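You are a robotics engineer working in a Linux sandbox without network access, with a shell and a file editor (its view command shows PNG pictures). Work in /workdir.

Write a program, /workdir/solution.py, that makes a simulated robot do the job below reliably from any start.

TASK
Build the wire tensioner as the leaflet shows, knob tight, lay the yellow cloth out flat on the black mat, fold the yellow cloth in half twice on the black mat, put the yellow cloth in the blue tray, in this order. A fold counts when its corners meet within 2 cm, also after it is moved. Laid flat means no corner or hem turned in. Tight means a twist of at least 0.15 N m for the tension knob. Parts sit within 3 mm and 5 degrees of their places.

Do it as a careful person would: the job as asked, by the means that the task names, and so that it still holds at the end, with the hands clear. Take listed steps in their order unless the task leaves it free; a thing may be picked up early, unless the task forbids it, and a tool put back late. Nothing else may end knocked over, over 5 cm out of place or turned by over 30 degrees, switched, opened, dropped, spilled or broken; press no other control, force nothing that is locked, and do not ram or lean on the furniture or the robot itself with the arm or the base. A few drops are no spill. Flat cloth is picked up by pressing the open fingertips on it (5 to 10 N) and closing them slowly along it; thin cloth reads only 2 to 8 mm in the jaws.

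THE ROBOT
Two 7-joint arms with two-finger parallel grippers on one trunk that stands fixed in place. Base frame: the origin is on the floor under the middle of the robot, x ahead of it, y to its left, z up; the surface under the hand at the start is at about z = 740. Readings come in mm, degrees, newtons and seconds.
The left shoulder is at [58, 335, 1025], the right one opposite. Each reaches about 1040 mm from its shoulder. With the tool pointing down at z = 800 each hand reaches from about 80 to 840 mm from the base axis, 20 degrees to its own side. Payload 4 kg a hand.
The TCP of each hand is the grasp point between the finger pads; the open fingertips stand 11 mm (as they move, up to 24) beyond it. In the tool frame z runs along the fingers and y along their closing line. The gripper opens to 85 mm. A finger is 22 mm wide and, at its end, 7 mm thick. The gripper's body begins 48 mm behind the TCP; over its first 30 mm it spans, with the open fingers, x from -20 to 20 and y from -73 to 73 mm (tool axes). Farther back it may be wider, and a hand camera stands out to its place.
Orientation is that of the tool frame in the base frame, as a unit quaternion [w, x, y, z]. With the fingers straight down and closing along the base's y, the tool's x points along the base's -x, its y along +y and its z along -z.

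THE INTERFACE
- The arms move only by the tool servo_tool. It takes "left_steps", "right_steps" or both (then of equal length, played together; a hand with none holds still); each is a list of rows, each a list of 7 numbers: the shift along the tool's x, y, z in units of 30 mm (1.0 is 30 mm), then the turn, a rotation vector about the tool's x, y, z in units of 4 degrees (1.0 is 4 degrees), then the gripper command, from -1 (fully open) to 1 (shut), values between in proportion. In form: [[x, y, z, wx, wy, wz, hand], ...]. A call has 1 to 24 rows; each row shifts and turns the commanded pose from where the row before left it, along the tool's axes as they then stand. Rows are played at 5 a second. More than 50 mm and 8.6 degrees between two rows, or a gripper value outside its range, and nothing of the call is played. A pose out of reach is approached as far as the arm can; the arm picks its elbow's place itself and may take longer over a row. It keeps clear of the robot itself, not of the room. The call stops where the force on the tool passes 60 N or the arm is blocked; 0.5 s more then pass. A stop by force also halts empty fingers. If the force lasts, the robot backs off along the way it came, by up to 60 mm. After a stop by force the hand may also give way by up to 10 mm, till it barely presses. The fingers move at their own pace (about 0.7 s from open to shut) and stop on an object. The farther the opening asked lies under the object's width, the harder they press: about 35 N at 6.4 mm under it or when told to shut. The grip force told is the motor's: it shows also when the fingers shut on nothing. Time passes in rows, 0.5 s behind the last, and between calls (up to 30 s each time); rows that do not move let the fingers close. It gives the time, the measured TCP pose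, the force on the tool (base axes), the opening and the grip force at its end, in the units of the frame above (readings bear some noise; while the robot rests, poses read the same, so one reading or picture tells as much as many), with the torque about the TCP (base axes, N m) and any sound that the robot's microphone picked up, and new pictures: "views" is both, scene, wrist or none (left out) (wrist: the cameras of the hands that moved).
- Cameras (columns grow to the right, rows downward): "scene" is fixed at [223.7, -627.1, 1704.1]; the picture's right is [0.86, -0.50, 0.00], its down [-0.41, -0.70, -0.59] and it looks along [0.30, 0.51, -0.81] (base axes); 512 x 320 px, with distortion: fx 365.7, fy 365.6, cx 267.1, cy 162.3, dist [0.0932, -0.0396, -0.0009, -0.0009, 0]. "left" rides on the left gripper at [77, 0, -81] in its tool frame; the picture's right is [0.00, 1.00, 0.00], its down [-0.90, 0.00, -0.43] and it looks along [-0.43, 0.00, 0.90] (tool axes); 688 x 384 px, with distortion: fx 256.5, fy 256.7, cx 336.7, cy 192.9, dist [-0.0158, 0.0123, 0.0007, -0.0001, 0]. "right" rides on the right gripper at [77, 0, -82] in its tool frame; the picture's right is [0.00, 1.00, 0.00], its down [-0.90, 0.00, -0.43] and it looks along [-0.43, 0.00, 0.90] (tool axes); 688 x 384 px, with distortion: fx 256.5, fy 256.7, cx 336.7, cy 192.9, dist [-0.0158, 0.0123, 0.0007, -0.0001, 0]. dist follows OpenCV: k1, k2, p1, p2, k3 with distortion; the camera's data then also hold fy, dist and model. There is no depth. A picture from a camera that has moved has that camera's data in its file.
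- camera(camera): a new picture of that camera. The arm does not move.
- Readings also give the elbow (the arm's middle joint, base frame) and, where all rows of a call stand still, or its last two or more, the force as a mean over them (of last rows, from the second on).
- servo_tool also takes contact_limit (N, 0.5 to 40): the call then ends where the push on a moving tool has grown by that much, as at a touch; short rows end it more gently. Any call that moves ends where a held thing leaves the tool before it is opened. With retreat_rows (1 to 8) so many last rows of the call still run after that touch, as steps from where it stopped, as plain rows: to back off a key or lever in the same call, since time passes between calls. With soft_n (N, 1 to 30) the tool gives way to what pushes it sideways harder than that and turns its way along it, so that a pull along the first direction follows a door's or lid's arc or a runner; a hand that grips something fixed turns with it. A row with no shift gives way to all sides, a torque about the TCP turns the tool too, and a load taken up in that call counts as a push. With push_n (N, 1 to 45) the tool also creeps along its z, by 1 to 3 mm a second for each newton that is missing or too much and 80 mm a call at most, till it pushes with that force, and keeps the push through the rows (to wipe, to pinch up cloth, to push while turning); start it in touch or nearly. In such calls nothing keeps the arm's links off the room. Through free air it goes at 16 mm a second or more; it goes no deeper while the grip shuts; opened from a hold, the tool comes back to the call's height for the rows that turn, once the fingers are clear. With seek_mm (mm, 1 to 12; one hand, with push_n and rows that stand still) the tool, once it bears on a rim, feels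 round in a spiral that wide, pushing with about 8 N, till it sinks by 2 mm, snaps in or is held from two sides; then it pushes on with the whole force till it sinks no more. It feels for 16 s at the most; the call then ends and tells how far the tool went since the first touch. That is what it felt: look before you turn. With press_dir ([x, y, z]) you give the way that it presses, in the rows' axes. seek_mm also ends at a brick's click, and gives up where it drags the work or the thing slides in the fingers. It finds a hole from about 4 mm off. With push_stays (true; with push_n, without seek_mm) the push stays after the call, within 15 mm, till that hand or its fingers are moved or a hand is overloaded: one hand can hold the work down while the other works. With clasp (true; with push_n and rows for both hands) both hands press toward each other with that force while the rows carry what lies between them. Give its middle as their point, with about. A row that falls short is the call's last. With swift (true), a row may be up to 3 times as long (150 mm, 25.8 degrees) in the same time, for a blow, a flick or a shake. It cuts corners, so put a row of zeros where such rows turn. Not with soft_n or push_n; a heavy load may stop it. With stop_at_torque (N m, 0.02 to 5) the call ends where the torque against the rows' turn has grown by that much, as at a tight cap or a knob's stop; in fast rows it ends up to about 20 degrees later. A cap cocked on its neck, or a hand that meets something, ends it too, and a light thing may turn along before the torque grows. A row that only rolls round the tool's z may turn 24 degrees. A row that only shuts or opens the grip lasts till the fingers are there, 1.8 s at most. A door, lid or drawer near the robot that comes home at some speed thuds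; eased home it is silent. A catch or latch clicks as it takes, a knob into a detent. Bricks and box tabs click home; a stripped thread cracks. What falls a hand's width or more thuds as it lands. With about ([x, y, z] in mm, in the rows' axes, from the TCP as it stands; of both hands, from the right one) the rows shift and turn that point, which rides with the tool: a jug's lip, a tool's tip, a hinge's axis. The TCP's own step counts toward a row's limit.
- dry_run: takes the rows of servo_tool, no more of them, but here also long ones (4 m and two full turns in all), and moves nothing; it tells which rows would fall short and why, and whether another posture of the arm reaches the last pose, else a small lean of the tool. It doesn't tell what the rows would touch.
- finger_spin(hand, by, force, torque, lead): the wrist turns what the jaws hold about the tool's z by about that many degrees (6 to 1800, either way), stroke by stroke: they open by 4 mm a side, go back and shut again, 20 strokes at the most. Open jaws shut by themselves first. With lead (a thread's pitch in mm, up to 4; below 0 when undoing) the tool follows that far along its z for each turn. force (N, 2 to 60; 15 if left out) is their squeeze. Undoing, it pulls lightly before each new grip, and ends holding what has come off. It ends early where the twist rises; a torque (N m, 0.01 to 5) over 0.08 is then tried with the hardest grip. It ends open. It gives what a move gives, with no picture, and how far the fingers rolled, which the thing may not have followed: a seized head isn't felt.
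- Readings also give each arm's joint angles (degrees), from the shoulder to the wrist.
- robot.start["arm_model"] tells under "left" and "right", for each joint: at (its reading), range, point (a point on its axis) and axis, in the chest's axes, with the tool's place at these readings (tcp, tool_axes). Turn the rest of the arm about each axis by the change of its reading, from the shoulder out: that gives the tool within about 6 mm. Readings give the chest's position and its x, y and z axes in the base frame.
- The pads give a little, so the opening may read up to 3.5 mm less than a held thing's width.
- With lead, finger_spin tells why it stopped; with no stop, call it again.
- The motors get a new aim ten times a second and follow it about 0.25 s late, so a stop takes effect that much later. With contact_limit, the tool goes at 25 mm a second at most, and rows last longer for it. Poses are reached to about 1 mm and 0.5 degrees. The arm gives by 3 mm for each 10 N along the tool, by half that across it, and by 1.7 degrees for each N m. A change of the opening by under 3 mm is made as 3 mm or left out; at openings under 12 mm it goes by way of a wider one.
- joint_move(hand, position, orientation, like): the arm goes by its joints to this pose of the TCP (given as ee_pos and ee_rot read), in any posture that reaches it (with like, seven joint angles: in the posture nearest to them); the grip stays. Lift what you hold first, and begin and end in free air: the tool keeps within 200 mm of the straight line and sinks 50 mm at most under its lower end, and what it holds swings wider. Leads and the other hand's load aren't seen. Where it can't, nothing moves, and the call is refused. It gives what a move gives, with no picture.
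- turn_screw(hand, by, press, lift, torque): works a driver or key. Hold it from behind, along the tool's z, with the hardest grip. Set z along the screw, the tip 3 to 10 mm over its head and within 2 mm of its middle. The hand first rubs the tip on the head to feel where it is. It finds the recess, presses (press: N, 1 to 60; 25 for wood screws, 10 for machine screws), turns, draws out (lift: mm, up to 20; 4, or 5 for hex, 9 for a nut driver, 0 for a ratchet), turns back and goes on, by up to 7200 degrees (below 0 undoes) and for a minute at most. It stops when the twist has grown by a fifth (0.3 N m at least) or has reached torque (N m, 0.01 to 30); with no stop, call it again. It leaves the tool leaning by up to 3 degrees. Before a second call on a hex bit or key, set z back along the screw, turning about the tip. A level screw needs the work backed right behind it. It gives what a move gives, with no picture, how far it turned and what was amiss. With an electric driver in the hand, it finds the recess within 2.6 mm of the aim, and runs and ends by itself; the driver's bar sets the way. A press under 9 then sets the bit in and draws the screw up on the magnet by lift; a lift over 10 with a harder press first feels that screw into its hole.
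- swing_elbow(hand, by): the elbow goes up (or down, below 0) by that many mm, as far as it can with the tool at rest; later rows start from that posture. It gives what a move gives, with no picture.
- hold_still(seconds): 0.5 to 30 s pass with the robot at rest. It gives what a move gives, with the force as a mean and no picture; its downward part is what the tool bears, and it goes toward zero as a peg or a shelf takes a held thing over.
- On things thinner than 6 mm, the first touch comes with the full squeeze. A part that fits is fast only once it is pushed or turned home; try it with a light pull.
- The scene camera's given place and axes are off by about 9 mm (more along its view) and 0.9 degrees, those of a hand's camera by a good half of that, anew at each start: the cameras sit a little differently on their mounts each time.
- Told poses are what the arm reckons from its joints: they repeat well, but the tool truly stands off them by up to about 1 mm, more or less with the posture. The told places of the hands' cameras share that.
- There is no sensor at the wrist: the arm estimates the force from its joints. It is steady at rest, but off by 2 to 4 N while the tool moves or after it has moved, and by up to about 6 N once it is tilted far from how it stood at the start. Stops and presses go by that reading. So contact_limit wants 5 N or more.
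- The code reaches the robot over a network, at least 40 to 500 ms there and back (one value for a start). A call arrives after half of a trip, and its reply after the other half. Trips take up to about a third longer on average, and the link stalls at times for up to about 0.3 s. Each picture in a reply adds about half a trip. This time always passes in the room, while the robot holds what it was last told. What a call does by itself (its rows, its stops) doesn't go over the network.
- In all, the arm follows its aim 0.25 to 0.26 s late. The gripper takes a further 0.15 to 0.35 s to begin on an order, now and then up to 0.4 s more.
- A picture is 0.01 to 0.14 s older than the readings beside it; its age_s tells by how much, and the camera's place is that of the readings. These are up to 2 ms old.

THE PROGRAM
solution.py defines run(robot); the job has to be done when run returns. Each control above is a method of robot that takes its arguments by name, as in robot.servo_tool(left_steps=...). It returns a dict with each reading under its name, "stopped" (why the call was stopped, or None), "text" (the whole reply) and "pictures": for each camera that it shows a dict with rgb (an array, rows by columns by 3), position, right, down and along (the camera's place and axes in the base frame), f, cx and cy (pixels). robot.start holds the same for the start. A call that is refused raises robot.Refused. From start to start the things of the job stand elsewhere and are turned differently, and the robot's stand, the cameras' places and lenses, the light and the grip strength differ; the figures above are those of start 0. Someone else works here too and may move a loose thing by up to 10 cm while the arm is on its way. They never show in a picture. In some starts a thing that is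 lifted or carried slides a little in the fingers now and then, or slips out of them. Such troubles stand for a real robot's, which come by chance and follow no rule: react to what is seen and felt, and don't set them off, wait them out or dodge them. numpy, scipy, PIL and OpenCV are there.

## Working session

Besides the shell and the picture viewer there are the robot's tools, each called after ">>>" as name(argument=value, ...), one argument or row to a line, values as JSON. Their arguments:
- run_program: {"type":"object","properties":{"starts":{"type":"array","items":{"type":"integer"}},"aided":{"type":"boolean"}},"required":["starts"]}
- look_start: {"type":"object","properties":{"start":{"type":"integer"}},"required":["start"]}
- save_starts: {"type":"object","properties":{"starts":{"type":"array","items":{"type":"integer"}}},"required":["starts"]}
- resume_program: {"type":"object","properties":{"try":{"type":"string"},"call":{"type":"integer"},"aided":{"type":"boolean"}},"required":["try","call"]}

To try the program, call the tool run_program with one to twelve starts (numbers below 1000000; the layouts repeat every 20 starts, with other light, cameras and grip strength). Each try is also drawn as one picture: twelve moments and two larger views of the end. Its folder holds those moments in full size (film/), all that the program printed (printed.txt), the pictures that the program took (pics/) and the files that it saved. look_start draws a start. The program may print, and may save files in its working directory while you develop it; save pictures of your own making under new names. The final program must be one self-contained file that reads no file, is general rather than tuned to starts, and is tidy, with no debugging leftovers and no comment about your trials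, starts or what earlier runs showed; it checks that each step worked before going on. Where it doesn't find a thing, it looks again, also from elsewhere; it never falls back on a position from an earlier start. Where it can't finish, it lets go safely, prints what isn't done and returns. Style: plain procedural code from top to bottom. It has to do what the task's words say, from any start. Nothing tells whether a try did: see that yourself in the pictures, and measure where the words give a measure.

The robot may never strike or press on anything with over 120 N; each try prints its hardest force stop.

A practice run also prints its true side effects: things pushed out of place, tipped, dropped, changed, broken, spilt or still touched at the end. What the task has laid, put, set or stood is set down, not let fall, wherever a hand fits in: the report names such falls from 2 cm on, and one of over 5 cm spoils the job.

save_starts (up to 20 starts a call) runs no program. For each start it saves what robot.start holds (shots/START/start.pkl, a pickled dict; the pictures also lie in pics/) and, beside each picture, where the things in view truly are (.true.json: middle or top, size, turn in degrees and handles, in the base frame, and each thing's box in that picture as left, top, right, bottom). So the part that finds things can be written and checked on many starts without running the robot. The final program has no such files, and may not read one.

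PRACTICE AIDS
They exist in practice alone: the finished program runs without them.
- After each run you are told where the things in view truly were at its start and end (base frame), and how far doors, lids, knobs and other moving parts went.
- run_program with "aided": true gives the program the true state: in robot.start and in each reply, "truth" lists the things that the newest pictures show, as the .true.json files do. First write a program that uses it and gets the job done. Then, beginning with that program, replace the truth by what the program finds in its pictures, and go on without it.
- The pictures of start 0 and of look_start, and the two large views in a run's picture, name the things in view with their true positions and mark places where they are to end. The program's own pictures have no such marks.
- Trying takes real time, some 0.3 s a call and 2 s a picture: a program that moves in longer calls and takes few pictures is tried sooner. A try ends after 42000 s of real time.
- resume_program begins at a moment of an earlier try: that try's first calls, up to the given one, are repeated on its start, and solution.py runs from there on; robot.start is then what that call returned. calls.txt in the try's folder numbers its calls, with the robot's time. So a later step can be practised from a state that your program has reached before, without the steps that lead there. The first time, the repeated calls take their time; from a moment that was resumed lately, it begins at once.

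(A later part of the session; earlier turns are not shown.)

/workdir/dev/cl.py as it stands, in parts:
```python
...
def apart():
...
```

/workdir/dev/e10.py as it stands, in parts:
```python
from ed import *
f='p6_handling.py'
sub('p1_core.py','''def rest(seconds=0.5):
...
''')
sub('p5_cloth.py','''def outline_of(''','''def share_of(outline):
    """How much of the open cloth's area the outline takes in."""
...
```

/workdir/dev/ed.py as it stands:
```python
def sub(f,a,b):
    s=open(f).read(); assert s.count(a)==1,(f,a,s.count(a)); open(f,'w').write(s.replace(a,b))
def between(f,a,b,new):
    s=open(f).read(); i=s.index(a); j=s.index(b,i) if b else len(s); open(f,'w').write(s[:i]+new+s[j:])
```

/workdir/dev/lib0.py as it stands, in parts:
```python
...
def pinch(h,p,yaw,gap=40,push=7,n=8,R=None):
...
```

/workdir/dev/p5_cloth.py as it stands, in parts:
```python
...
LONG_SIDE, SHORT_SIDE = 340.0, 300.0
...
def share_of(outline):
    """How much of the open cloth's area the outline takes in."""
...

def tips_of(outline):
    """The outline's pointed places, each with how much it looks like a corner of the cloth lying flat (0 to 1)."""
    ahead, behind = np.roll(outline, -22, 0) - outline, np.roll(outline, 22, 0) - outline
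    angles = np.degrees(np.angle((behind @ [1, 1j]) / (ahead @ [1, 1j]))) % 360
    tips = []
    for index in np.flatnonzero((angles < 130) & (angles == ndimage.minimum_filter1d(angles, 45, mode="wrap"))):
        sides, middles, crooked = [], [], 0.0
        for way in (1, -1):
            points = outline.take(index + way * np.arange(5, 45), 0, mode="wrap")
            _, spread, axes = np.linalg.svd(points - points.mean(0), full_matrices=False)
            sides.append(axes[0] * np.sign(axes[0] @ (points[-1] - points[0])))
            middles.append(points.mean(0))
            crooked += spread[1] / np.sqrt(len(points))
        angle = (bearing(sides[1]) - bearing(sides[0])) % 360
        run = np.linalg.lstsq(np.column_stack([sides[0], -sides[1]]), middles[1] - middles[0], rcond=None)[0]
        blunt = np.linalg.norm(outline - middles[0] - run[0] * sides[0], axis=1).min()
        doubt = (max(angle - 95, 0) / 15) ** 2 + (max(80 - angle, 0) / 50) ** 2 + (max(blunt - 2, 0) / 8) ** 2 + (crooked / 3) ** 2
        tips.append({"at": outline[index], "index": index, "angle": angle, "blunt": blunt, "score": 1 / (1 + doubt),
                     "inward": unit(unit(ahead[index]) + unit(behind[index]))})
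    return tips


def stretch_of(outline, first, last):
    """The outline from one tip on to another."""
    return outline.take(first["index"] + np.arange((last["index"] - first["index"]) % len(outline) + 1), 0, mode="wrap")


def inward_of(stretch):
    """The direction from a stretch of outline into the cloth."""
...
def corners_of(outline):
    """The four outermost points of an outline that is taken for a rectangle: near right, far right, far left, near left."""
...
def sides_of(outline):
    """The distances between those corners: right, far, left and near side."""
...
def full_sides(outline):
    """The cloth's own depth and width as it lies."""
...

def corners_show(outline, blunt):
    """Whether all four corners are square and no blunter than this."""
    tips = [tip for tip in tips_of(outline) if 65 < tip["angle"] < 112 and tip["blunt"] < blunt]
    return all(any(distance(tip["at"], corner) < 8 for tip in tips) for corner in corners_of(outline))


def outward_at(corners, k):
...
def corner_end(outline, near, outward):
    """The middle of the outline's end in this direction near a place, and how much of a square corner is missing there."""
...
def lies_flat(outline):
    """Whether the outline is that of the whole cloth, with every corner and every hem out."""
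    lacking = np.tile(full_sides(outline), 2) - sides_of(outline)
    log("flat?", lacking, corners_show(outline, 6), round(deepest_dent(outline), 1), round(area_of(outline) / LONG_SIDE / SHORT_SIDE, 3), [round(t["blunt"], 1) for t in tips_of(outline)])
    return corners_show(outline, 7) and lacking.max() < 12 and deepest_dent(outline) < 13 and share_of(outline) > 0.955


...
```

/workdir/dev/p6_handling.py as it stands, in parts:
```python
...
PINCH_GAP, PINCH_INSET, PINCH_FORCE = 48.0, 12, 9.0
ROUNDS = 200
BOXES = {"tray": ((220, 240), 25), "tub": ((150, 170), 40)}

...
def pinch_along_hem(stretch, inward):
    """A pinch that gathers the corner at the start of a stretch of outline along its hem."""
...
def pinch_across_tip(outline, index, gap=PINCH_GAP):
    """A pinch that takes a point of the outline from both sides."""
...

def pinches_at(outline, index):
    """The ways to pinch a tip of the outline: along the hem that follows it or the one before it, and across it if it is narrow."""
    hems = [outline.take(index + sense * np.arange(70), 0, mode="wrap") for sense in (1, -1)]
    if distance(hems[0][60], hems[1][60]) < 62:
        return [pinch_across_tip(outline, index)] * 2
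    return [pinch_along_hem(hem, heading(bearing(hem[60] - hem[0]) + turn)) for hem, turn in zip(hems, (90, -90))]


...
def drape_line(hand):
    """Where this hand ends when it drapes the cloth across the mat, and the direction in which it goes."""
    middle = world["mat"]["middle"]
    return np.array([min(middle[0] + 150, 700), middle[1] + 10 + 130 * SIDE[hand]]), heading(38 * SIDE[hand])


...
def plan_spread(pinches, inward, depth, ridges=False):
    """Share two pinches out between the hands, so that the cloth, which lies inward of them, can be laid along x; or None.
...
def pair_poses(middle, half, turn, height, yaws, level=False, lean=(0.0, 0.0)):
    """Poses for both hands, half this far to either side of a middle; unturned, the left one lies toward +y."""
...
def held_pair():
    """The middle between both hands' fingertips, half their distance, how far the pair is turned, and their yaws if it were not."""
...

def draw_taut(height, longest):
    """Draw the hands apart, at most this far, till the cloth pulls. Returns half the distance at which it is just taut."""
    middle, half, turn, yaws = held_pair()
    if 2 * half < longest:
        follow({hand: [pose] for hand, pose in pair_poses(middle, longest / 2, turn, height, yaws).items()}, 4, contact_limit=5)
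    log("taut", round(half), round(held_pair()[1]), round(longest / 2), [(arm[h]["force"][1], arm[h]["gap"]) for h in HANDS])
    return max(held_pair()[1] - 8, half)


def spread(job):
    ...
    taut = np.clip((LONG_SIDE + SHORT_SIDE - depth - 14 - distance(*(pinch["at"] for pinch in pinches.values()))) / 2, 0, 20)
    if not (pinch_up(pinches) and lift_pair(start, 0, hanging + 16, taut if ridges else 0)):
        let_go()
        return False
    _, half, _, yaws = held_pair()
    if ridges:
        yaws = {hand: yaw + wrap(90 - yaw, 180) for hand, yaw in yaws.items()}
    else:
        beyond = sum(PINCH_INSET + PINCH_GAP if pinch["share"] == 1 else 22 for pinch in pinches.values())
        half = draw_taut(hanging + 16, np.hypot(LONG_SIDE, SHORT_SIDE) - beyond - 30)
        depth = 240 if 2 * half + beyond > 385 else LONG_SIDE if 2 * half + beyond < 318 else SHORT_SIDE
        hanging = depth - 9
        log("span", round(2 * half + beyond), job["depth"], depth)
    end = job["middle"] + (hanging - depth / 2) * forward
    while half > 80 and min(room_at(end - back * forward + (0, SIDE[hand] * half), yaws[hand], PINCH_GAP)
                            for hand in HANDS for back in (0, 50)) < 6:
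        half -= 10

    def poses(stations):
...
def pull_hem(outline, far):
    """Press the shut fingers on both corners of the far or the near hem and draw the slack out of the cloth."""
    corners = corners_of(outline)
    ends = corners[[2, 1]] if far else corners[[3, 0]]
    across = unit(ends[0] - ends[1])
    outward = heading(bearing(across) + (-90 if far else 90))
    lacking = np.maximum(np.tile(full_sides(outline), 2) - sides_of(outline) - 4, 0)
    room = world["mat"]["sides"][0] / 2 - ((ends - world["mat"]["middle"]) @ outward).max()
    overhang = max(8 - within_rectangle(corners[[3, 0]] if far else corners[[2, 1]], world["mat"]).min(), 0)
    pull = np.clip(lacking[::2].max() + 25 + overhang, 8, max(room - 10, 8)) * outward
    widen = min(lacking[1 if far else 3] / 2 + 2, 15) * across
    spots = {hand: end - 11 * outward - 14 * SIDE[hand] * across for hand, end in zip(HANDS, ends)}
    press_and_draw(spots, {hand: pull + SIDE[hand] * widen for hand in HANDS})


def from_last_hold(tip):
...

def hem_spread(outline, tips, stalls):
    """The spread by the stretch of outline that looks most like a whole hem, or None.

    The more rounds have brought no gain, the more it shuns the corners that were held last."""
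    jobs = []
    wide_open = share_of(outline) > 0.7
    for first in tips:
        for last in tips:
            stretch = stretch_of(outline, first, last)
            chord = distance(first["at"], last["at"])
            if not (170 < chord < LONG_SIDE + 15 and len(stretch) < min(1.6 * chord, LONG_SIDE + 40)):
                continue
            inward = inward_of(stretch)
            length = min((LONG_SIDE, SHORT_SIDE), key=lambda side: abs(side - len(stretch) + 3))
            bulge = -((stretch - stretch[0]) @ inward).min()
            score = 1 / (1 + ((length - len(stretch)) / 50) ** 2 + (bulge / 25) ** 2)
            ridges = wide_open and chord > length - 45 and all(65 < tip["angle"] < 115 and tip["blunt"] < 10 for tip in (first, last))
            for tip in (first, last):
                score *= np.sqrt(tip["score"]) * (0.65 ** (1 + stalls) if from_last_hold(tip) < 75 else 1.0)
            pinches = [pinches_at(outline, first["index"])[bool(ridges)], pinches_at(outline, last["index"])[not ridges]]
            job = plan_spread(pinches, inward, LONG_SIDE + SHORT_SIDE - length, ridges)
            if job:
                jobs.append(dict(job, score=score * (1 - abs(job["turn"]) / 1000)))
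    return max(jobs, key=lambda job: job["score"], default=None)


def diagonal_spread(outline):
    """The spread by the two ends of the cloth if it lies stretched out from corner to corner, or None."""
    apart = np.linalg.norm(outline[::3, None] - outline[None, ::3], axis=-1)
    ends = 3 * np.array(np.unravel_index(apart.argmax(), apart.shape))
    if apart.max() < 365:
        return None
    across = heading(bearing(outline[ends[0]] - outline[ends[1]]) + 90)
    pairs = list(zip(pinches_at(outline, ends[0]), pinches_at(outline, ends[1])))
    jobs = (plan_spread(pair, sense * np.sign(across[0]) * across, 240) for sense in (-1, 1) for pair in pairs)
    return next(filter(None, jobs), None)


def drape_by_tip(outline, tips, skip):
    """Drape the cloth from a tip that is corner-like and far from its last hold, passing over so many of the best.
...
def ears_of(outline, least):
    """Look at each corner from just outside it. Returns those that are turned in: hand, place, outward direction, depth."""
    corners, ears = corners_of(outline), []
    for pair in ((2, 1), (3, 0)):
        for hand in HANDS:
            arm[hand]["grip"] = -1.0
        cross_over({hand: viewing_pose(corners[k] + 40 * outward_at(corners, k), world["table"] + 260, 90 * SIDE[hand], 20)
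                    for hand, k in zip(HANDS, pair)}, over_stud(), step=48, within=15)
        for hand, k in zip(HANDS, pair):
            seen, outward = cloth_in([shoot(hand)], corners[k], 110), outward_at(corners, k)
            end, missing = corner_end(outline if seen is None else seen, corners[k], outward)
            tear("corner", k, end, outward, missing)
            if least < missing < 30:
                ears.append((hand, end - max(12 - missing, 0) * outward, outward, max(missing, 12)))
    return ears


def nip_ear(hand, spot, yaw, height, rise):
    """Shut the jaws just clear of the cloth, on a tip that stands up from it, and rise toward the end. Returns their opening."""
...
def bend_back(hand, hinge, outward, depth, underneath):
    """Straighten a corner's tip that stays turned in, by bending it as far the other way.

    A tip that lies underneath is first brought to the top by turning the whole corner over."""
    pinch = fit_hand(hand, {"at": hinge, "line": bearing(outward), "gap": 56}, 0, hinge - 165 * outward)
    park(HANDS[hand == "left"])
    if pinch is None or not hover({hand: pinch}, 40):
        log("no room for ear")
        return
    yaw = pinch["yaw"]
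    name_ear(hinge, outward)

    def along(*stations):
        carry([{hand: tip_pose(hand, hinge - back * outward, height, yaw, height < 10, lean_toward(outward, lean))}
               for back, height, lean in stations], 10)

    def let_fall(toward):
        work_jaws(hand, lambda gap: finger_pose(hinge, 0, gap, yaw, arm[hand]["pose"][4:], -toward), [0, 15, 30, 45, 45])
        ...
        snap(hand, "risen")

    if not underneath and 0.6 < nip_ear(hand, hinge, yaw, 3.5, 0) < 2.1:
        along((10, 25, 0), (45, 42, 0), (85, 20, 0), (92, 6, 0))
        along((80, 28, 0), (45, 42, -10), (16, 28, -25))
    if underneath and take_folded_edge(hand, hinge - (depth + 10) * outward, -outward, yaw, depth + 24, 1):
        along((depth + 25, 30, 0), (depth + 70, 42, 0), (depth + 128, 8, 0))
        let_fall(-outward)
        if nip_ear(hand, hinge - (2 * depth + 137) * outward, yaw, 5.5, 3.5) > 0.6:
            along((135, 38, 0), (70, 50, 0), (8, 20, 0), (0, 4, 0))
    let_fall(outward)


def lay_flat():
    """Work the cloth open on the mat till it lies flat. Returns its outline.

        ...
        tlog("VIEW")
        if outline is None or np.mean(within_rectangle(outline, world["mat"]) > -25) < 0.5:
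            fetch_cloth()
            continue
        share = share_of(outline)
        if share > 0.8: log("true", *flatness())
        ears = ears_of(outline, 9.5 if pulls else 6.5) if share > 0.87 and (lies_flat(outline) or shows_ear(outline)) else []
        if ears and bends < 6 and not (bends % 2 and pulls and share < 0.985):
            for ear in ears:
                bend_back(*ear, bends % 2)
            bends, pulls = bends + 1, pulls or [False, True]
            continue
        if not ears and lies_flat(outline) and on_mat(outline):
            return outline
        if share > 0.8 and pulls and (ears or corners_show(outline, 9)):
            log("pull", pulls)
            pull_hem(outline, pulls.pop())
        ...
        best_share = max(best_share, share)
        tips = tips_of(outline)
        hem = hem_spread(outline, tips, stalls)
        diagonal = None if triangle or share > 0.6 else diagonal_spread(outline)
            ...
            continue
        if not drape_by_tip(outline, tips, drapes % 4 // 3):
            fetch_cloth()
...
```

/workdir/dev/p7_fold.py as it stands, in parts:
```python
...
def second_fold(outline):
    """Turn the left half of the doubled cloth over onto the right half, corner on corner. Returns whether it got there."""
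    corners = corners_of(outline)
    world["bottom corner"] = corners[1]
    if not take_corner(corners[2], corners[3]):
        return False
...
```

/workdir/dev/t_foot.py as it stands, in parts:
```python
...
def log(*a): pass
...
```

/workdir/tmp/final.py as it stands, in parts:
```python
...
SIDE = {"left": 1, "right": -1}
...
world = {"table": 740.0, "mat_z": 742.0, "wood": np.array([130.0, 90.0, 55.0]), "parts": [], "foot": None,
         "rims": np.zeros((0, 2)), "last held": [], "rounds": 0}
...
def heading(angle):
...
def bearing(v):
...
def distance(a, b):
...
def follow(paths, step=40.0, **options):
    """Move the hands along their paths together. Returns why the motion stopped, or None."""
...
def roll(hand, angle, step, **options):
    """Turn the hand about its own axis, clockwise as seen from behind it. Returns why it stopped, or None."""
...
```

```bash
cd /workdir/dev && mkdir -p old/ctx20 && cp p[0-9]*.py old/ctx20/ && cat > e1.py <<'EOF'
exec(open('ed.py').read())
f='p5_cloth.py'
sub(f,'''def tips_of(outline):
    """The outline's pointed places, each with how much it looks like a corner of the cloth lying flat (0 to 1)."""
    ahead, behind = np.roll(outline, -22, 0) - outline, np.roll(outline, 22, 0) - outline
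''','''def tips_of(outline, span=22):
    """The places that are pointed over this span, each with how much it looks like a corner of the cloth lying flat (0 to 1)."""
    ahead, behind = np.roll(outline, -span, 0) - outline, np.roll(outline, span, 0) - outline
''')
sub(f,'ndimage.minimum_filter1d(angles, 45, mode="wrap")','ndimage.minimum_filter1d(angles, 2 * span + 1, mode="wrap")')
sub(f,'way * np.arange(5, 45), 0','way * np.arange(span - 17, span + 23), 0')
sub(f,'''def stretch_of(outline''','''def all_tips_of(outline):
    """The outline's sharp tips, and its blunt ones where no sharp one is near."""
    sharp = tips_of(outline)
    return sharp + [tip for tip in tips_of(outline, 70) if all(distance(tip["at"], other["at"]) > 50 for other in sharp)]


def stretch_of(outline''')
sub(f,'''def corners_show(''','''def lacking_of(outline):
    """How much shorter each side is than the cloth's own."""
    return np.tile(full_sides(outline), 2) - sides_of(outline)


def corners_show(''')
sub(f,'''    lacking = np.tile(full_sides(outline), 2) - sides_of(outline)
    log("flat?", lacking,''','''    log("flat?", lacking_of(outline),''')
sub(f,'and lacking.max() < 12 and','and lacking_of(outline).max() < 12 and')
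f='p6_handling.py'
sub(f,'''def pinches_at(outline, index):
    """The ways to pinch a tip of the outline: along the hem that follows it or the one before it, and across it if it is narrow."""
    hems = [outline.take(index + sense * np.arange(70), 0, mode="wrap") for sense in (1, -1)]
    if distance(hems[0][60], hems[1][60]) < 62:
        return [pinch_across_tip(outline, index)] * 2
    return [pinch_along_hem(hem, heading(bearing(hem[60] - hem[0]) + turn)) for hem, turn in zip(hems, (90, -90))]
''','''def pinches_at(outline, index, past=0):
    """The ways to pinch a tip of the outline: along the hem after it or before it, so far past it, or across it if it is narrow."""
    if distance(*outline.take([index - 60, index + 60], 0, mode="wrap")) < 62:
        return [dict(pinch_across_tip(outline, index), beyond=22)] * 2
    hems = [outline.take(index + sense * np.arange(past, past + 70), 0, mode="wrap") for sense in (1, -1)]
    return [dict(pinch_along_hem(hem, heading(bearing(hem[60] - hem[0]) + turn)), beyond=PINCH_INSET + PINCH_GAP + 1.3 * past)
            for hem, turn in zip(hems, (90, -90))]
''')
sub(f,'sum(PINCH_INSET + PINCH_GAP if pinch["share"] == 1 else 22 for pinch in pinches.values())','sum(pinch["beyond"] for pinch in pinches.values())')
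sub(f,'''    return np.array([min(middle[0] + 150, 700), middle[1] + 10 + 130 * SIDE[hand]]), heading(38 * SIDE[hand])
''','''    end = np.array([min(middle[0] + 150, 730), middle[1] + 10 + 130 * SIDE[hand]])
    return end, heading(np.degrees(np.arccos((end[0] - middle[0] + 175) / 415)) * SIDE[hand])
''')
sub(f,'''def draw_taut(height, longest):
    """Draw the hands apart, at most this far, till the cloth pulls. Returns half the distance at which it is just taut."""
    middle, half, turn, yaws = held_pair()
    if 2 * half < longest:
        follow({hand: [pose] for hand, pose in pair_poses(middle, longest / 2, turn, height, yaws).items()}, 4, contact_limit=5)
''','''def draw_taut(height, longest, force=5):
    """Draw the hands apart, at most this far, till the cloth pulls. Returns half the distance at which it is just taut."""
    middle, half, turn, yaws = held_pair()
    if 2 * half < longest:
        follow({hand: [pose] for hand, pose in pair_poses(middle, longest / 2, turn, height, yaws).items()}, 4, contact_limit=force)
''')
sub(f,'''        depth = 240 if 2 * half''','''        if job.get("tug"):
            draw_taut(hanging + 16, 2 * half + 66, 14)
        depth = 240 if 2 * half''')
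sub(f,'''    lacking = np.maximum(np.tile(full_sides(outline), 2) - sides_of(outline) - 4, 0)''','''    lacking = np.maximum(lacking_of(outline) - 4, 0)''')
sub(f,'''np.clip(lacking[::2].max() + 25 + overhang, 8,''','''np.clip(min(lacking[::2].max() + 25, 60) + overhang, 8,''')
between(f,'def hem_spread','def diagonal_spread','''def hem_spread(outline, tips, stalls):
    """The spread by the stretch of outline that looks most like a whole hem, or None.

    After rounds without gain it takes, in turn, a hem across from and a hem beside the one held last, and then tugs them too."""
    jobs = []
    wide_open, tug = share_of(outline) > 0.7, stalls in (3, 4, 5)
    for first, last in product(tips, tips):
        stretch = stretch_of(outline, first, last)
        chord = distance(first["at"], last["at"])
        if not (170 < chord < LONG_SIDE + 15 and len(stretch) < min(1.6 * chord, LONG_SIDE + 40)):
            continue
        inward = inward_of(stretch)
        length = min((LONG_SIDE, SHORT_SIDE), key=lambda side: abs(side - len(stretch) + 3))
        bulge = -((stretch - stretch[0]) @ inward).min()
        held = sum(from_last_hold(tip) < 75 for tip in (first, last))
        score = np.sqrt(first["score"] * last["score"]) / (1 + ((length - len(stretch)) / 50) ** 2 + (bulge / 25) ** 2)
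        score *= 0.2 ** abs(held - (stalls + 1) % 2) if stalls else 0.65 ** held
        square = all(65 < tip["angle"] < 115 and tip["blunt"] < 10 for tip in (first, last))
        ridges = bool(wide_open and square and chord > length - 45 and not tug)
        pinches = [pinches_at(outline, tip["index"], 0 if ridges else int(np.clip(1.5 * (tip["blunt"] - 5), 0, 45)))[way]
                   for tip, way in ((first, ridges), (last, not ridges))]
        job = plan_spread(pinches, inward, LONG_SIDE + SHORT_SIDE - length, ridges)
        if job:
            jobs.append(dict(job, score=score * (1 - abs(job["turn"]) / 1000), tug=tug))
    return max(jobs, key=lambda job: job["score"], default=None)


''')
sub(f,'''    if apart.max() < 365:''','''    if apart.max() < (345 if len(world["last held"]) == 1 else 365):''')
sub(f,'''    corners = corners_of(outline)
    return any(6.5 < corner_end(outline, corners[k], outward_at(corners, k))[1] < 30 for k in range(4))
''','''    """Whether the outline is nearly whole, but for the tip of a corner."""
    corners = corners_of(outline)
    missing = [corner_end(outline, corners[k], outward_at(corners, k))[1] for k in range(4)]
    return lacking_of(outline).max() < 75 and any(6.5 < depth < DEEPEST_EAR for depth in missing)
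''')
sub(f,'if least < missing < 30:','if least < missing < DEEPEST_EAR:')
sub(f,'ROUNDS = 200\n','DEEPEST_EAR = 38\nROUNDS = 200\n')
sub(f,'''by bending it as far the other way.
''','''by bending it as far the other way. Returns whether the hand got at it.
''')
sub(f,'''        log("no room for ear")
        return
''','''        log("no room for ear")
        return False
''')
sub(f,'''        if nip_ear(hand, hinge - (2 * depth + 137) * outward, yaw, 5.5, 3.5) > 0.6:''','''        if 0.6 < nip_ear(hand, hinge - (2 * depth + 137) * outward, yaw, 5.5, 3.5) < 2.8:''')
sub(f,'''    let_fall(outward)


''','''    let_fall(outward)
    return True


''')
sub(f,'''            for ear in ears:
                bend_back(*ear, bends % 2)
            bends, pulls = bends + 1, pulls or [False, True]
''','''            reached = [bend_back(*ear, bends % 2) for ear in ears]
            bends, pulls = bends + 1 if any(reached) else 6, pulls or [False, True]
''')
sub(f,'''        tips = tips_of(outline)
        hem = hem_spread(outline, tips, stalls)''','''        hem = hem_spread(outline, all_tips_of(outline), stalls)''')
sub(f,'drape_by_tip(outline, tips, drapes % 4 // 3)','drape_by_tip(outline, tips_of(outline), drapes % 4 // 3)')
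EOF
python3 e1.py && grep -n "last held\|full_sides(outline), 2" p[0-9]*.py; cat p7_fold.py
```

```text
p1_core.py:24:         "rims": np.zeros((0, 2)), "last held": [], "rounds": 0}
p5_cloth.py:110:    return np.tile(full_sides(outline), 2) - sides_of(outline)
p6_handling.py:181:    world["last held"] = [end]
p6_handling.py:267:                world["last held"] = [end]
p6_handling.py:374:    world["last held"] = [end + (depth - hanging) * forward + (0, SIDE[hand] * half) for hand in HANDS]
p6_handling.py:411:    return min((distance(tip["at"], place) for place in world["last held"]), default=LONG_SIDE)
p6_handling.py:445:    if apart.max() < (345 if len(world["last held"]) == 1 else 365):
p8_job.py:27:            world["last held"] = [corners_of(outline)[[0, 3]].mean(0)]


# ---------------------------------------------------------------- folding the cloth

STRIP_TURN, SHEAR = 10.0, -6.5
FACE_LEAN = 44.0
LAND = (36.5, 38.0)
ARC = ((0.85, 65, 25, 85, 5), (0.68, 88, 15, 85, 5), (0.42, 100, 5, 88, 8), (0.22, 65, 0, 92, 22), (0.08, 28, 0, 99, 32))
MEET = 18.7
RL = -30


def slide_off(hands, way):
    """Open the tilted jaws, the lower fingers staying where they are, and draw them back from the cloth."""
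    steps = {}
    for hand in hands:
        upward = float(np.sign(axes_of(arm[hand]["pose"])[:2, 1] @ -way))
        rows = [(upward * 4, 0, 10), (upward * 4, 0, 18), (upward * 4, 0, 26)] + [(0, 0, 26)] * 2 + [(0, -8, 26)] * 8
        steps[hand + "_steps"] = [[0.0, y / 30, z / 30, 0.0, 0.0, 0.0, grip_for(gap)] for y, z, gap in rows]
        arm[hand]["grip"] = grip_for(26)
    note(bot.servo_tool(**steps))


def corners_to_fold(outline):
    """The flat cloth's corners, named as they will lie once its long sides run from right to left."""
    return np.roll(corners_of(outline), int(full_sides(outline)[0] == LONG_SIDE), 0)


def shear_of(corners):
    """How far the far hem lies to the left of the near one."""
    return (corners[1:3].mean(0) - corners[[0, 3]].mean(0)) @ unit(corners[2:].sum(0) - corners[:2].sum(0))


def square_up(outline):
    """Stretch the flat cloth along a diagonal till it has the slight shear with which its layers will meet. Returns its outline.

    Some of the stretch springs back at once, and some when the cloth is lifted."""
    aim = SHEAR - 0.4 * max(shear_of(corners_to_fold(outline)), 0)
    for spring in (3, 8, 11):
        corners = corners_to_fold(outline)
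        excess = shear_of(corners) - aim
        log("shear", round(shear_of(corners), 1), round(spring, 1), round(tshear(), 1), *flatness())
        if -4 < excess < 3:
            break
        ends = sorted(corners[[3, 1]] if excess > 0 else corners[[2, 0]], key=lambda end: -end[1])
        outward = unit(ends[0] - ends[1])
        press_and_draw({hand: end - 20 * SIDE[hand] * outward for hand, end in zip(HANDS, ends)},
                       {hand: min(0.65 * abs(excess) + spring, 22) * SIDE[hand] * outward for hand in HANDS}, 12)
        outline = look_at_mat()
        tlog("VIEW")
        if outline is None:
            break
    else: log("shear", round(shear_of(corners_to_fold(outline)), 1), 0, round(tshear(), 1), *flatness())
    return outline


def first_fold(outline):
    """Pinch up the middles of the short hems and trail the doubled cloth down, its crease toward the robot."""
    corners = corners_to_fold(outline)
    middles = {"left": corners[2:].mean(0), "right": corners[:2].mean(0)}
    across = unit(middles["left"] - middles["right"])
    along = heading(bearing(across) - 90)
    pinches = {hand: dict(pinch_from(middle - 10 * SIDE[hand] * across - PINCH_GAP / 2 * along, along, 0.5),
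                          yaw=90 * SIDE[hand] + bearing(along)) for hand, middle in middles.items()}
    if not pinch_up(pinches):
        return False
    _, half, _, yaws = held_pair()
    way, hanging, (mat_x, mat_y) = heading(180 + STRIP_TURN), SHORT_SIDE / 2 - 17, world["mat"]["middle"]
    right_end = min(max(mat_y - 190, world["foot"]["middle"][1] + 120), mat_y + 185 - LONG_SIDE)
    end = np.array([max(440, mat_x - 140), right_end + LONG_SIDE / 2])
    stations = [pair_poses(end - back * way, half + 4, STRIP_TURN, height, yaws, height < 50, lean_toward(way, -tilt))
                for back, height, tilt in ((hanging + 30, hanging - 12, 12), (65, 45, 25), (30, 16, 25), (0, 5, 25))]
    if not lift_pair(end - (hanging + 100) * way, STRIP_TURN, hanging + 18, 4):
        return False
    tsee("hang")
    if not carry(stations, 22):
        return False
    slide_off(HANDS, way)
    return True


def free_corner(near, outward):
    """Look from outside at the left end of the doubled cloth. Returns its far corner, or None."""
    arm["left"]["grip"] = -1.0
    travel("left", viewing_pose(near + 110 * outward, world["table"] + 270, bearing(outward), 45), over_stud(), step=48, within=15)
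    outline = cloth_in([shoot("left")], near, 150)
    return None if outline is None else outline[np.argmax(outline @ heading(bearing(outward) - 45))]


def slide_to_corner(corner, top, far):
    """Put the left hand's open jaws over the hem that rises from a corner to its top, slide down it and shut them near the corner.

    Returns whether they hold both layers."""
    inward, yaw = heading(bearing(far) - 90), bearing(far) + 180
    foot = with_z(corner, world["mat_z"] + 3)
    hem, fingers = unit(top - foot), unit([*inward, -1 / np.tan(np.radians(FACE_LEAN))])
    closing = unit(np.cross(hem, fingers))
    axes = np.column_stack([np.cross(closing, fingers), closing, fingers])

    def on_hem(gap, depth=28):
        return pose_from(foot + 53 / hem[2] * hem - 12 * closing + (depth - tip_reach(gap)) * fingers, axes, yaw)

    def at_corner(gap):
        return finger_pose(corner - 22 * far + 24 * inward, 8, gap, yaw, lean_toward(inward, FACE_LEAN), -inward)

    arm["left"]["grip"] = grip_for(70)
    if not (go("left", on_hem(70, -65), on_hem(70, -30)) and go("left", on_hem(70), step=8)):
        log("under missed", on_hem(70), arm["left"]["pose"], arm["left"]["joints"])
        return False
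    tlayers("under", "left")
    work_jaws("left", on_hem, [70, 60, 50, 40, 30, 30])
    if not go("left", at_corner(30), step=6):
        log("slide missed", at_corner(30), arm["left"]["pose"], arm["left"]["joints"])
        return False
    tlayers("slid", "left")
    work_jaws("left", at_corner, [30, 20, 10, 0, 0, 0])
    tlayers("shut", "left")
    return 1.55 < arm["left"]["gap"] < 12


def take_corner(free, creased):
    """Raise the crease's left end with the right hand, so that the left hand can take the free corner by its faces.

    Returns whether it holds both layers there. If not, both hands have let go."""
    far = unit(free - creased)
    inward, yaw = heading(bearing(far) - 90), bearing(far) - 90
    spot, shift = creased + 12 * inward + 22 * far, 23 * far + 22 * inward
    raised = tip_pose("right", spot + shift, 105, yaw, lean=lean_toward(far, 22) + lean_toward(inward, -20))
    park("left")
    held = take_folded_edge("right", spot, far, yaw, 44, 2)
    if held and carry([{"right": raised}], 12) and arm["right"]["gap"] > 1.3:
        corner = free_corner(free - 30 * far - 20 * inward, -inward)
        tlayers("raised", None)
        if corner is not None and distance(corner, free) < 80:
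            if slide_to_corner(corner, with_z(creased + shift + 22 * far, world["mat_z"] + 105), far):
                return True
            slide_off(["left"], -inward)
            park("left")
    if held:
        go("right", tip_pose("right", spot - 11 * far, 12, yaw), step=12)
    set_jaws({"right": 44})
    return False


def corner_below(near, far, way):
    """The lower layers' far corner, as the left camera sees it past the fingers that hold the upper ones."""
    yellow, _, places = yellow_in(shoot("left"), near, 50, world["mat_z"] + 2)
    points = places[largest(opened(yellow, 1) & ((places - fingertips("left")) @ way > 15) & (within_rectangle(places, world["mat"]) > -8))]
    log("below", near, len(points) and points[np.argmax(points @ (far + way))])
    return points[np.argmax(points @ (far + way))] if len(points) > 100 else near


def second_fold(outline):
    """Turn the left half of the doubled cloth over onto the right half, corner on corner. Returns whether it got there."""
    corners = corners_of(outline)
    world["bottom corner"] = corners[1]
    if not take_corner(corners[2], corners[3]):
        return False
    corner, far, span = corners[1], unit(corners[1] - corners[0]), distance(*corners[1:3]) - 40
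    way, yaw = heading(bearing(far) - 90), bearing(far) + 180

    def over(back, height, lean):
        return tip_pose("left", corner - LAND[0] * far - (LAND[1] + back) * way, height, yaw, lean=lean_toward(way, lean))

    def both_over(back, height, lean, apart, lead):
        return {"left": over(back, height, lean),
                "right": tip_pose("right", corner - (LAND[0] + apart) * far - (LAND[1] + back - lead) * way, height + 5 + 0.5 * lean,
                                  yaw - 270, lean=lean_toward(way, RL + 0.4 * lean) + lean_toward(far, 9 + 0.3 * lean))}

    if not carry([both_over(share * span, *others) for share, *others in ARC], 15, ["left"]):
        return False
    corner = corner_below(corner, far, way)
    carry([both_over(ARC[-1][0] * span, *ARC[-1][1:])], 8, ["left"])
    tlayers("both", "right")
    set_jaws({"right": 35})
    go("right", at_height("right", arm["right"]["pose"][2] + 60))
    park("right")
    corner = corner_below(corner, far, way)
    tlayers("over", None)
    landed = over(0, 9, -12)
    if not carry([{"left": over(5, 20, -8)}, {"left": landed}], 10):
        return False
    place, lean = fingertips("left"), landed[4:]
    world["bottom corner"] = corner_below(corner, far, way) - 3.5 * far - 4 * way
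    tlayers("lean", None)
    work_jaws("left", lambda gap: finger_pose(place, 0.2 * gap, gap, yaw, lean, -way), [0, 10, 20, 30, 30])
    tlayers("opened", "left")
    go("left", *(finger_pose(place + on * way, height, 30, yaw, lean, -way) for on, height in ((20, 27), (25, 70))), step=10)
    return True


def is_strip(outline):
    """Whether the outline is that of the cloth folded once, with no layer standing out from the other."""
    if outline is None:
        return False
    log("folded?", sides_of(outline) - (150, 340, 150, 340), round(area_of(outline) / 51000, 3))
    off = np.abs(sides_of(outline) - 2 * (SHORT_SIDE / 2, LONG_SIDE))
    return np.all(off < 2 * (12, 18)) and 0.43 < share_of(outline) < 0.6


def is_packet(outline, least):
    """Whether the outline is that of the cloth folded twice, and covers at least this share of the open cloth."""
    if outline is None:
        return False
    sides = cv2.minAreaRect(np.float32(outline))[1]
    log("packet?", np.round(sides), round(share_of(outline), 3))
    return 135 < min(sides) and max(sides) < 205 and least < share_of(outline) < 0.3


def corner_views(hand, corner, outward):
    """Three close pictures of a corner: one from straight above, and one aslant from outside each of its hems."""
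    middle, side = middle_yaw(hand, corner), heading(bearing(outward) + 90)
    yaw, tall, pictures = middle + wrap(bearing(-outward) - middle), foot_obstacles()[1] + [(world["leaflet"], -35)], []
    arm[hand]["grip"] = 1.0
    for offset in (12 * outward, 95 * outward + 85 * side, 95 * outward - 85 * side):
        spots = [corner + share * offset - CAMERA_OFFSET * outward for share in (1, 0.85, 0.7, 0.5, 0.3, 0)]
        spot = next((xy for xy in spots if room_for_hand(xy, yaw, 0, [], tall) > 12), spots[-1])
        travel(hand, pose_at(spot, world["table"] + 68, yaw), over_stud(), step=48)
        pictures.append(shoot(hand))
    return pictures


def hem_starts(picture, middle):
    """For the pixels round a middle, how clearly a hem runs from each both down to the left and down to the right."""
    shade = np.log(cv2.getRectSubPix(np.float32(picture["rgb"] @ [1, 0.5, 0]), (161, 161), tuple(middle)) + 15)
    dv, du, dvv, duv, duu = (ndimage.gaussian_filter(shade, 0.9, order) for order in ((1, 0), (0, 1), (2, 0), (1, 1), (0, 2)))
    du, dv = (slope - ndimage.median_filter(slope, 15) for slope in (du, dv))
    grain, clearest = np.median(np.abs(duu + dvv)[90:130, 60:100]) + 1e-4, {-1: 0, 1: 0}
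    for side in clearest:
        for slant in range(22, 73, 5):
            v, u = heading(side * slant)
            across = np.hypot(v * du - u * dv, 1.5 * (v * v * duu - 2 * u * v * duv + u * u * dvv))
            line = np.tanh(np.maximum(across - 2 * np.abs(u * du + v * dv) - grain, 0) / (3 * grain))
            ray = cv2.line(np.zeros((51, 51)), *(np.int32(16 * (25 + reach * np.array([u, v]))) for reach in (2, 24)), 1, shift=4)
            clearest[side] = np.maximum(clearest[side], cv2.filter2D(np.float32(line), -1, ray / ray.sum()))
    return np.minimum(*clearest.values())


def tips_seen(hand, corner, outward):
    """Look closely at a corner of the folded cloth. Returns the outermost tips there and, last, the top layer's."""
    centre = with_z(corner - 10 * outward, world["mat_z"])
    points, yellow, clear, rows = centre + np.moveaxis(np.mgrid[-45:45, -45:45, 0:45], 0, -1), True, 0, 0
    for picture in corner_views(hand, corner, outward):
        middle, pixels = project(picture, centre + (0, 0, 10)).round(), project(picture, points)
        red, _, blue = np.moveaxis(sample(blur(np.float32(picture["rgb"]), 0.6), pixels), -1, 0)
        yellow = yellow & (red - blue > 0.3 * (red + blue) + 6)
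        clear = clear + sample(hem_starts(picture, middle), pixels - middle + 80) / 3
        rows = rows + (pixels - middle)[..., 1] / 3
    ranks = [np.where(largest(yellow), points @ [*heading(bearing(outward) + turn), -0.25], -np.inf) for turn in (-30, 0, 30)]
    ranks.append(np.where(ndimage.binary_dilation(yellow, iterations=2) & (clear > 0.65), clear + 0.02 * rows, clear - 9))
    return points.reshape(-1, 3)[[np.argmax(rank) for rank in ranks]]


def spread_of(points):
    return np.linalg.norm(points[:, None] - points, axis=-1).max()


def pat(hand, corner, outward):
    """Brush the shut fingers outward just over a corner's raised tips and press them down."""
    press = fit_hand(hand, {"at": corner - 24 * outward, "line": bearing(outward), "gap": 0}, 0, corner - 90 * outward)
    if press and hover({hand: dict(press, at=corner - 90 * outward)}, 60):
        poses = [tip_pose(hand, corner - back * outward, height, press["yaw"]) for back, height in ((85, 28), (55, 19), (26, 16), (24, 2))]
        go(hand, *poses[:-1], step=8)
        lower(hand, poses[-1], 4, 6)
    else: log("no pat", press)


def settled_tips(hand, outline, which):
    """The tips at one of the folded cloth's corners, after a pat if they stand up, and the directions in which its hems run out."""
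    corners = corners_of(outline)
    outward = outward_at(corners, which)
    park(HANDS[hand == "left"])
    tips = tips_seen(hand, corners[which], outward)
    for _ in range(2):
        if spread_of(tips) > MEET - 3 and np.ptp(tips[:, 2]) > 8:
            tlayers("PAT%d" % spread_of(tips), None)
            pat(hand, tips[1, :2], outward)
            tips = tips_seen(hand, tips[1, :2], outward)
    tlayers("TIPS%d" % spread_of(tips), None)
    return tips, np.array([heading(bearing(outward) + turn) for turn in (45, -45)])


def corners_meet(tips, hems):
    """Whether these tips lie close to each other and to the bottom corner, which the upper layers cover."""
    bottom = with_z(((tips[:, :2] @ hems.T).max(0) - world["covered"]) @ hems, tips[:, 2].min())
    log("MET", apart()["max"], "seen", round(spread_of(tips), 1), "with bottom", round(spread_of(np.vstack([tips, bottom])), 1), "covered", world["covered"], "bottom err", tbottom(bottom, hems))
    return spread_of(np.vstack([tips, bottom])) < MEET


# ---------------------------------------------------------------- putting the cloth in the tray

OVERHANG, CREEP = 33.0, 1.5


def find_tray():
    """Look over the table for the blue tray, and then at it from straight above. Returns it and that picture."""
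    arm["left"]["grip"] = -1.0
    for spot in ((-70, 370), (60, 480), (-140, 500), (60, 280), (0, 600)):
        xy = world["mat"]["middle"] + spot
        for _ in range(3):
            travel("left", viewing_pose(xy + (0, 70), world["table"] + 400, 90, 20), over_stud(), step=48, within=15)
            picture = shoot("left")
            tray = box_in(picture, "tray", xy, 360)
            log("tray", tray)
            if tray is None:
                break
            if distance(tray["middle"], xy) < 50:
                note_rim(tray)
                return tray, picture
            xy = tray["middle"]
    raise Trouble("the blue tray was not found")


def look_down_on(xy):
    """A picture from the left camera, from straight above a place near the table's edge."""
    arm["left"]["grip"] = -1.0
    travel("left", viewing_pose(xy, world["table"] + 280, 60, 15), over_stud(), step=48, within=15)
    return shoot("left")


def find_edge():
    """The spot on the table's near edge, in front of the mat, at which the left hand has room to lean along that edge."""
    mat = world["mat"]
    ahead, left = heading(mat["yaw"]), heading(mat["yaw"] + 90)
    spot = mat["middle"] - mat["sides"][0] / 2 * ahead + min(15, 50 - mat["middle"][1]) * left
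    picture = look_down_on(spot - 60 * left)
    places = spot - np.arange(6, 120, 0.5)[:, None, None] * ahead - np.arange(0, 120, 2)[:, None] * left
    red, _, blue = np.median(sample(np.float32(picture["rgb"]), project(picture, with_z(places, world["table"]))), axis=1).T
    beyond = red - blue < 0.6 * np.median((red - blue)[:20])
    log("edge", places[np.argmax(beyond), 0], (red - blue)[:80:6].round())
    if beyond[:20].any() or not beyond.any():
        raise Trouble("the table's edge was not found")
    edge = places[np.argmax(beyond), 0]
    world["rims"] = np.vstack([world["rims"], edge + np.arange(-300, 300, 5)[:, None] * left])
    return edge


def slide_to_edge(outline, which, edge):
    """Press the fingertips on the folded cloth near one of its corners and slide it till that corner juts out over the table's edge."""
    corners, ahead = corners_of(outline), heading(world["mat"]["yaw"])
    hem = bearing(corners[which] - corners[which - 1])
    axes = np.array([heading(hem), heading(hem - 90)])
    corner = (outline[np.linalg.norm(outline - corners[which], axis=1) < 25] @ axes.T).max(0) @ axes
    turn = wrap(world["mat"]["yaw"] - 95 - hem)
    overhang = OVERHANG + 0.6 * world["covered"][1]
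    spot, goal = corner + 81 * heading(hem + 130), edge - overhang * ahead + 81 * heading(hem + turn + 130)
    press = fit_hand("left", {"at": spot, "line": hem, "gap": 50}, turn, goal + 70 * ahead)
    if press and hover({"left": press}, 40):
        lower("left", tip_pose("left", spot, -4, press["yaw"], level=True), 5, 7)
        first = arm["left"]["pose"]
        last = pose_at(goal, first[2], first[3] + turn)
        follow({"left": [first] * 3 + [pose_at(0.2 * spot + 0.8 * goal, *last[2:4]), last]}, 18, push_n=6)
        DBG["far"] += turn; DBG["holder"] = "left"; tlayers("slid", "left")
    else: log("no slide", press)


def take_overhang(corner, edge):
    """Dip the lower finger beside the table's edge, bring it up under the corner that juts out and shut the jaws on its faces."""
    ahead, left, yaw = heading(world["mat"]["yaw"]), heading(world["mat"]["yaw"] + 90), world["mat"]["yaw"] + 180
    hem = edge - 17.5 * ahead + ((corner - edge) @ left) * left

    def under(depth, height, gap=70):
        return finger_pose(hem + depth * left, height, gap, yaw, lean_toward(left, FACE_LEAN), -left)

    arm["left"]["grip"] = grip_for(70)
    if not travel("left", under(-18, 25), over_stud(), step=48):
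        log("no dip", arm["left"]["pose"], arm["left"]["joints"])
        return False
    if lower("left", under(-18, -36), 5, 14) and miss("left", under(-18, -36)) > 12:
        log("dip stopped", arm["left"]["pose"], arm["left"]["force"])
        return False
    tlayers("down", "left")
    go("left", under(24, -36), step=6)
    tlayers("under", "left")
    go("left", under(33, 6), step=5)
    tlayers("up", "left")
    work_jaws("left", lambda gap: under(33, 6, gap), [70, 60, 50, 40, 30, 20, 10, 0, 0, 0])
    tlayers("shut", "left")
    return arm["left"]["gap"] > 2


def left_behind(edge):
    """Whether the right camera, looking in under the lifted corners, sees a layer still lying at the table's edge."""
    arm["right"]["grip"] = -1.0
    travel("right", viewing_pose(edge + (240, -230), world["table"] + 270, -48, -12), over_stud(), step=48, within=15)
    yellow = yellow_in(shoot("right"), edge + (22, 32), 14, world["mat_z"])[0]
    tlayers("behind%.2f" % yellow.mean(), None)
    park("right")
    return yellow.mean() > 0.4


def lay_in_tray(tray, edge):
    """Let the folded cloth hang from its four corners and trail it down across the tray's floor. Returns whether it got there."""
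    start, here, diagonal = fingertips("left"), arm["left"]["pose"], heading(world["mat"]["yaw"] + 40)
    places = [(start + on * diagonal, height) for on, height in ((24, 70), (65, 150), (110, 235))] + [(tray["middle"] + (50, -310), 235)]
    lifting = [{"left": tip_pose("left", xy, height, here[3], lean=here[4:])} for xy, height in places]
    if not carry(lifting[:1], 18) or left_behind(edge) or not carry(lifting[1:], 18):
        return False
    seen = box_in(shoot("left"), "tray", tray["middle"], 300)
    log("tray again", seen); tlayers("hang", None)
    if seen and distance(seen["middle"] + (0, 7), tray["middle"]) > 16:
        tray = dict(seen, middle=seen["middle"] + (0, 7))
    way, yaw, inward = heading(tray["yaw"] - 126), tray["yaw"] + 195, heading(tray["yaw"] + 105)
    end = tray["middle"] + 67 * heading(tray["yaw"] - 140)
    laying = [tip_pose("left", end - back * way, height, yaw, lean=lean_toward(inward, lean))
              for back, height, lean in ((160, 235, 55), (140, 172, 52), (70, 88, 46), (20, 30, 40), (0, 4, 37))]
    if not carry([{"left": pose} for pose in laying], 20):
        return False
    tlayers("laid", "left")
    work_jaws("left", lambda gap: finger_pose(end, 0, gap, yaw, laying[-1][4:], -inward), [0, 8, 16, 24, 24])
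    tlayers("opened", "left")
    go("left", arm["left"]["pose"] + [*(58 * heading(tray["yaw"] - 138)), 3, 0, 0, 0], step=6)
    tlayers("off", "left")
    return True


def put_in_tray(outline):
    """Take the folded cloth by its free corners at the table's edge and lay it in the tray. Returns whether it got there."""
    park("right")
    tray, edge = find_tray()[0], find_edge()
    slide_to_edge(outline, 1, edge)
    for _ in range(3):
        outline = cloth_in([look_down_on(edge)], edge, 260)
        tlayers("over", None)
        if outline is None or distance(corners_of(outline)[0], edge) > 120:
            break
        corner = corners_of(outline)[0]
        log("corner", corner - edge)
        if ((outline - edge) @ heading(world["mat"]["yaw"])).min() > 0:
            slide_to_edge(outline, 0, edge)
        elif take_overhang(corner, edge):
            return lay_in_tray(tray, edge)
        else:
            slide_off(["left"], heading(world["mat"]["yaw"] - 90))
    return False
```

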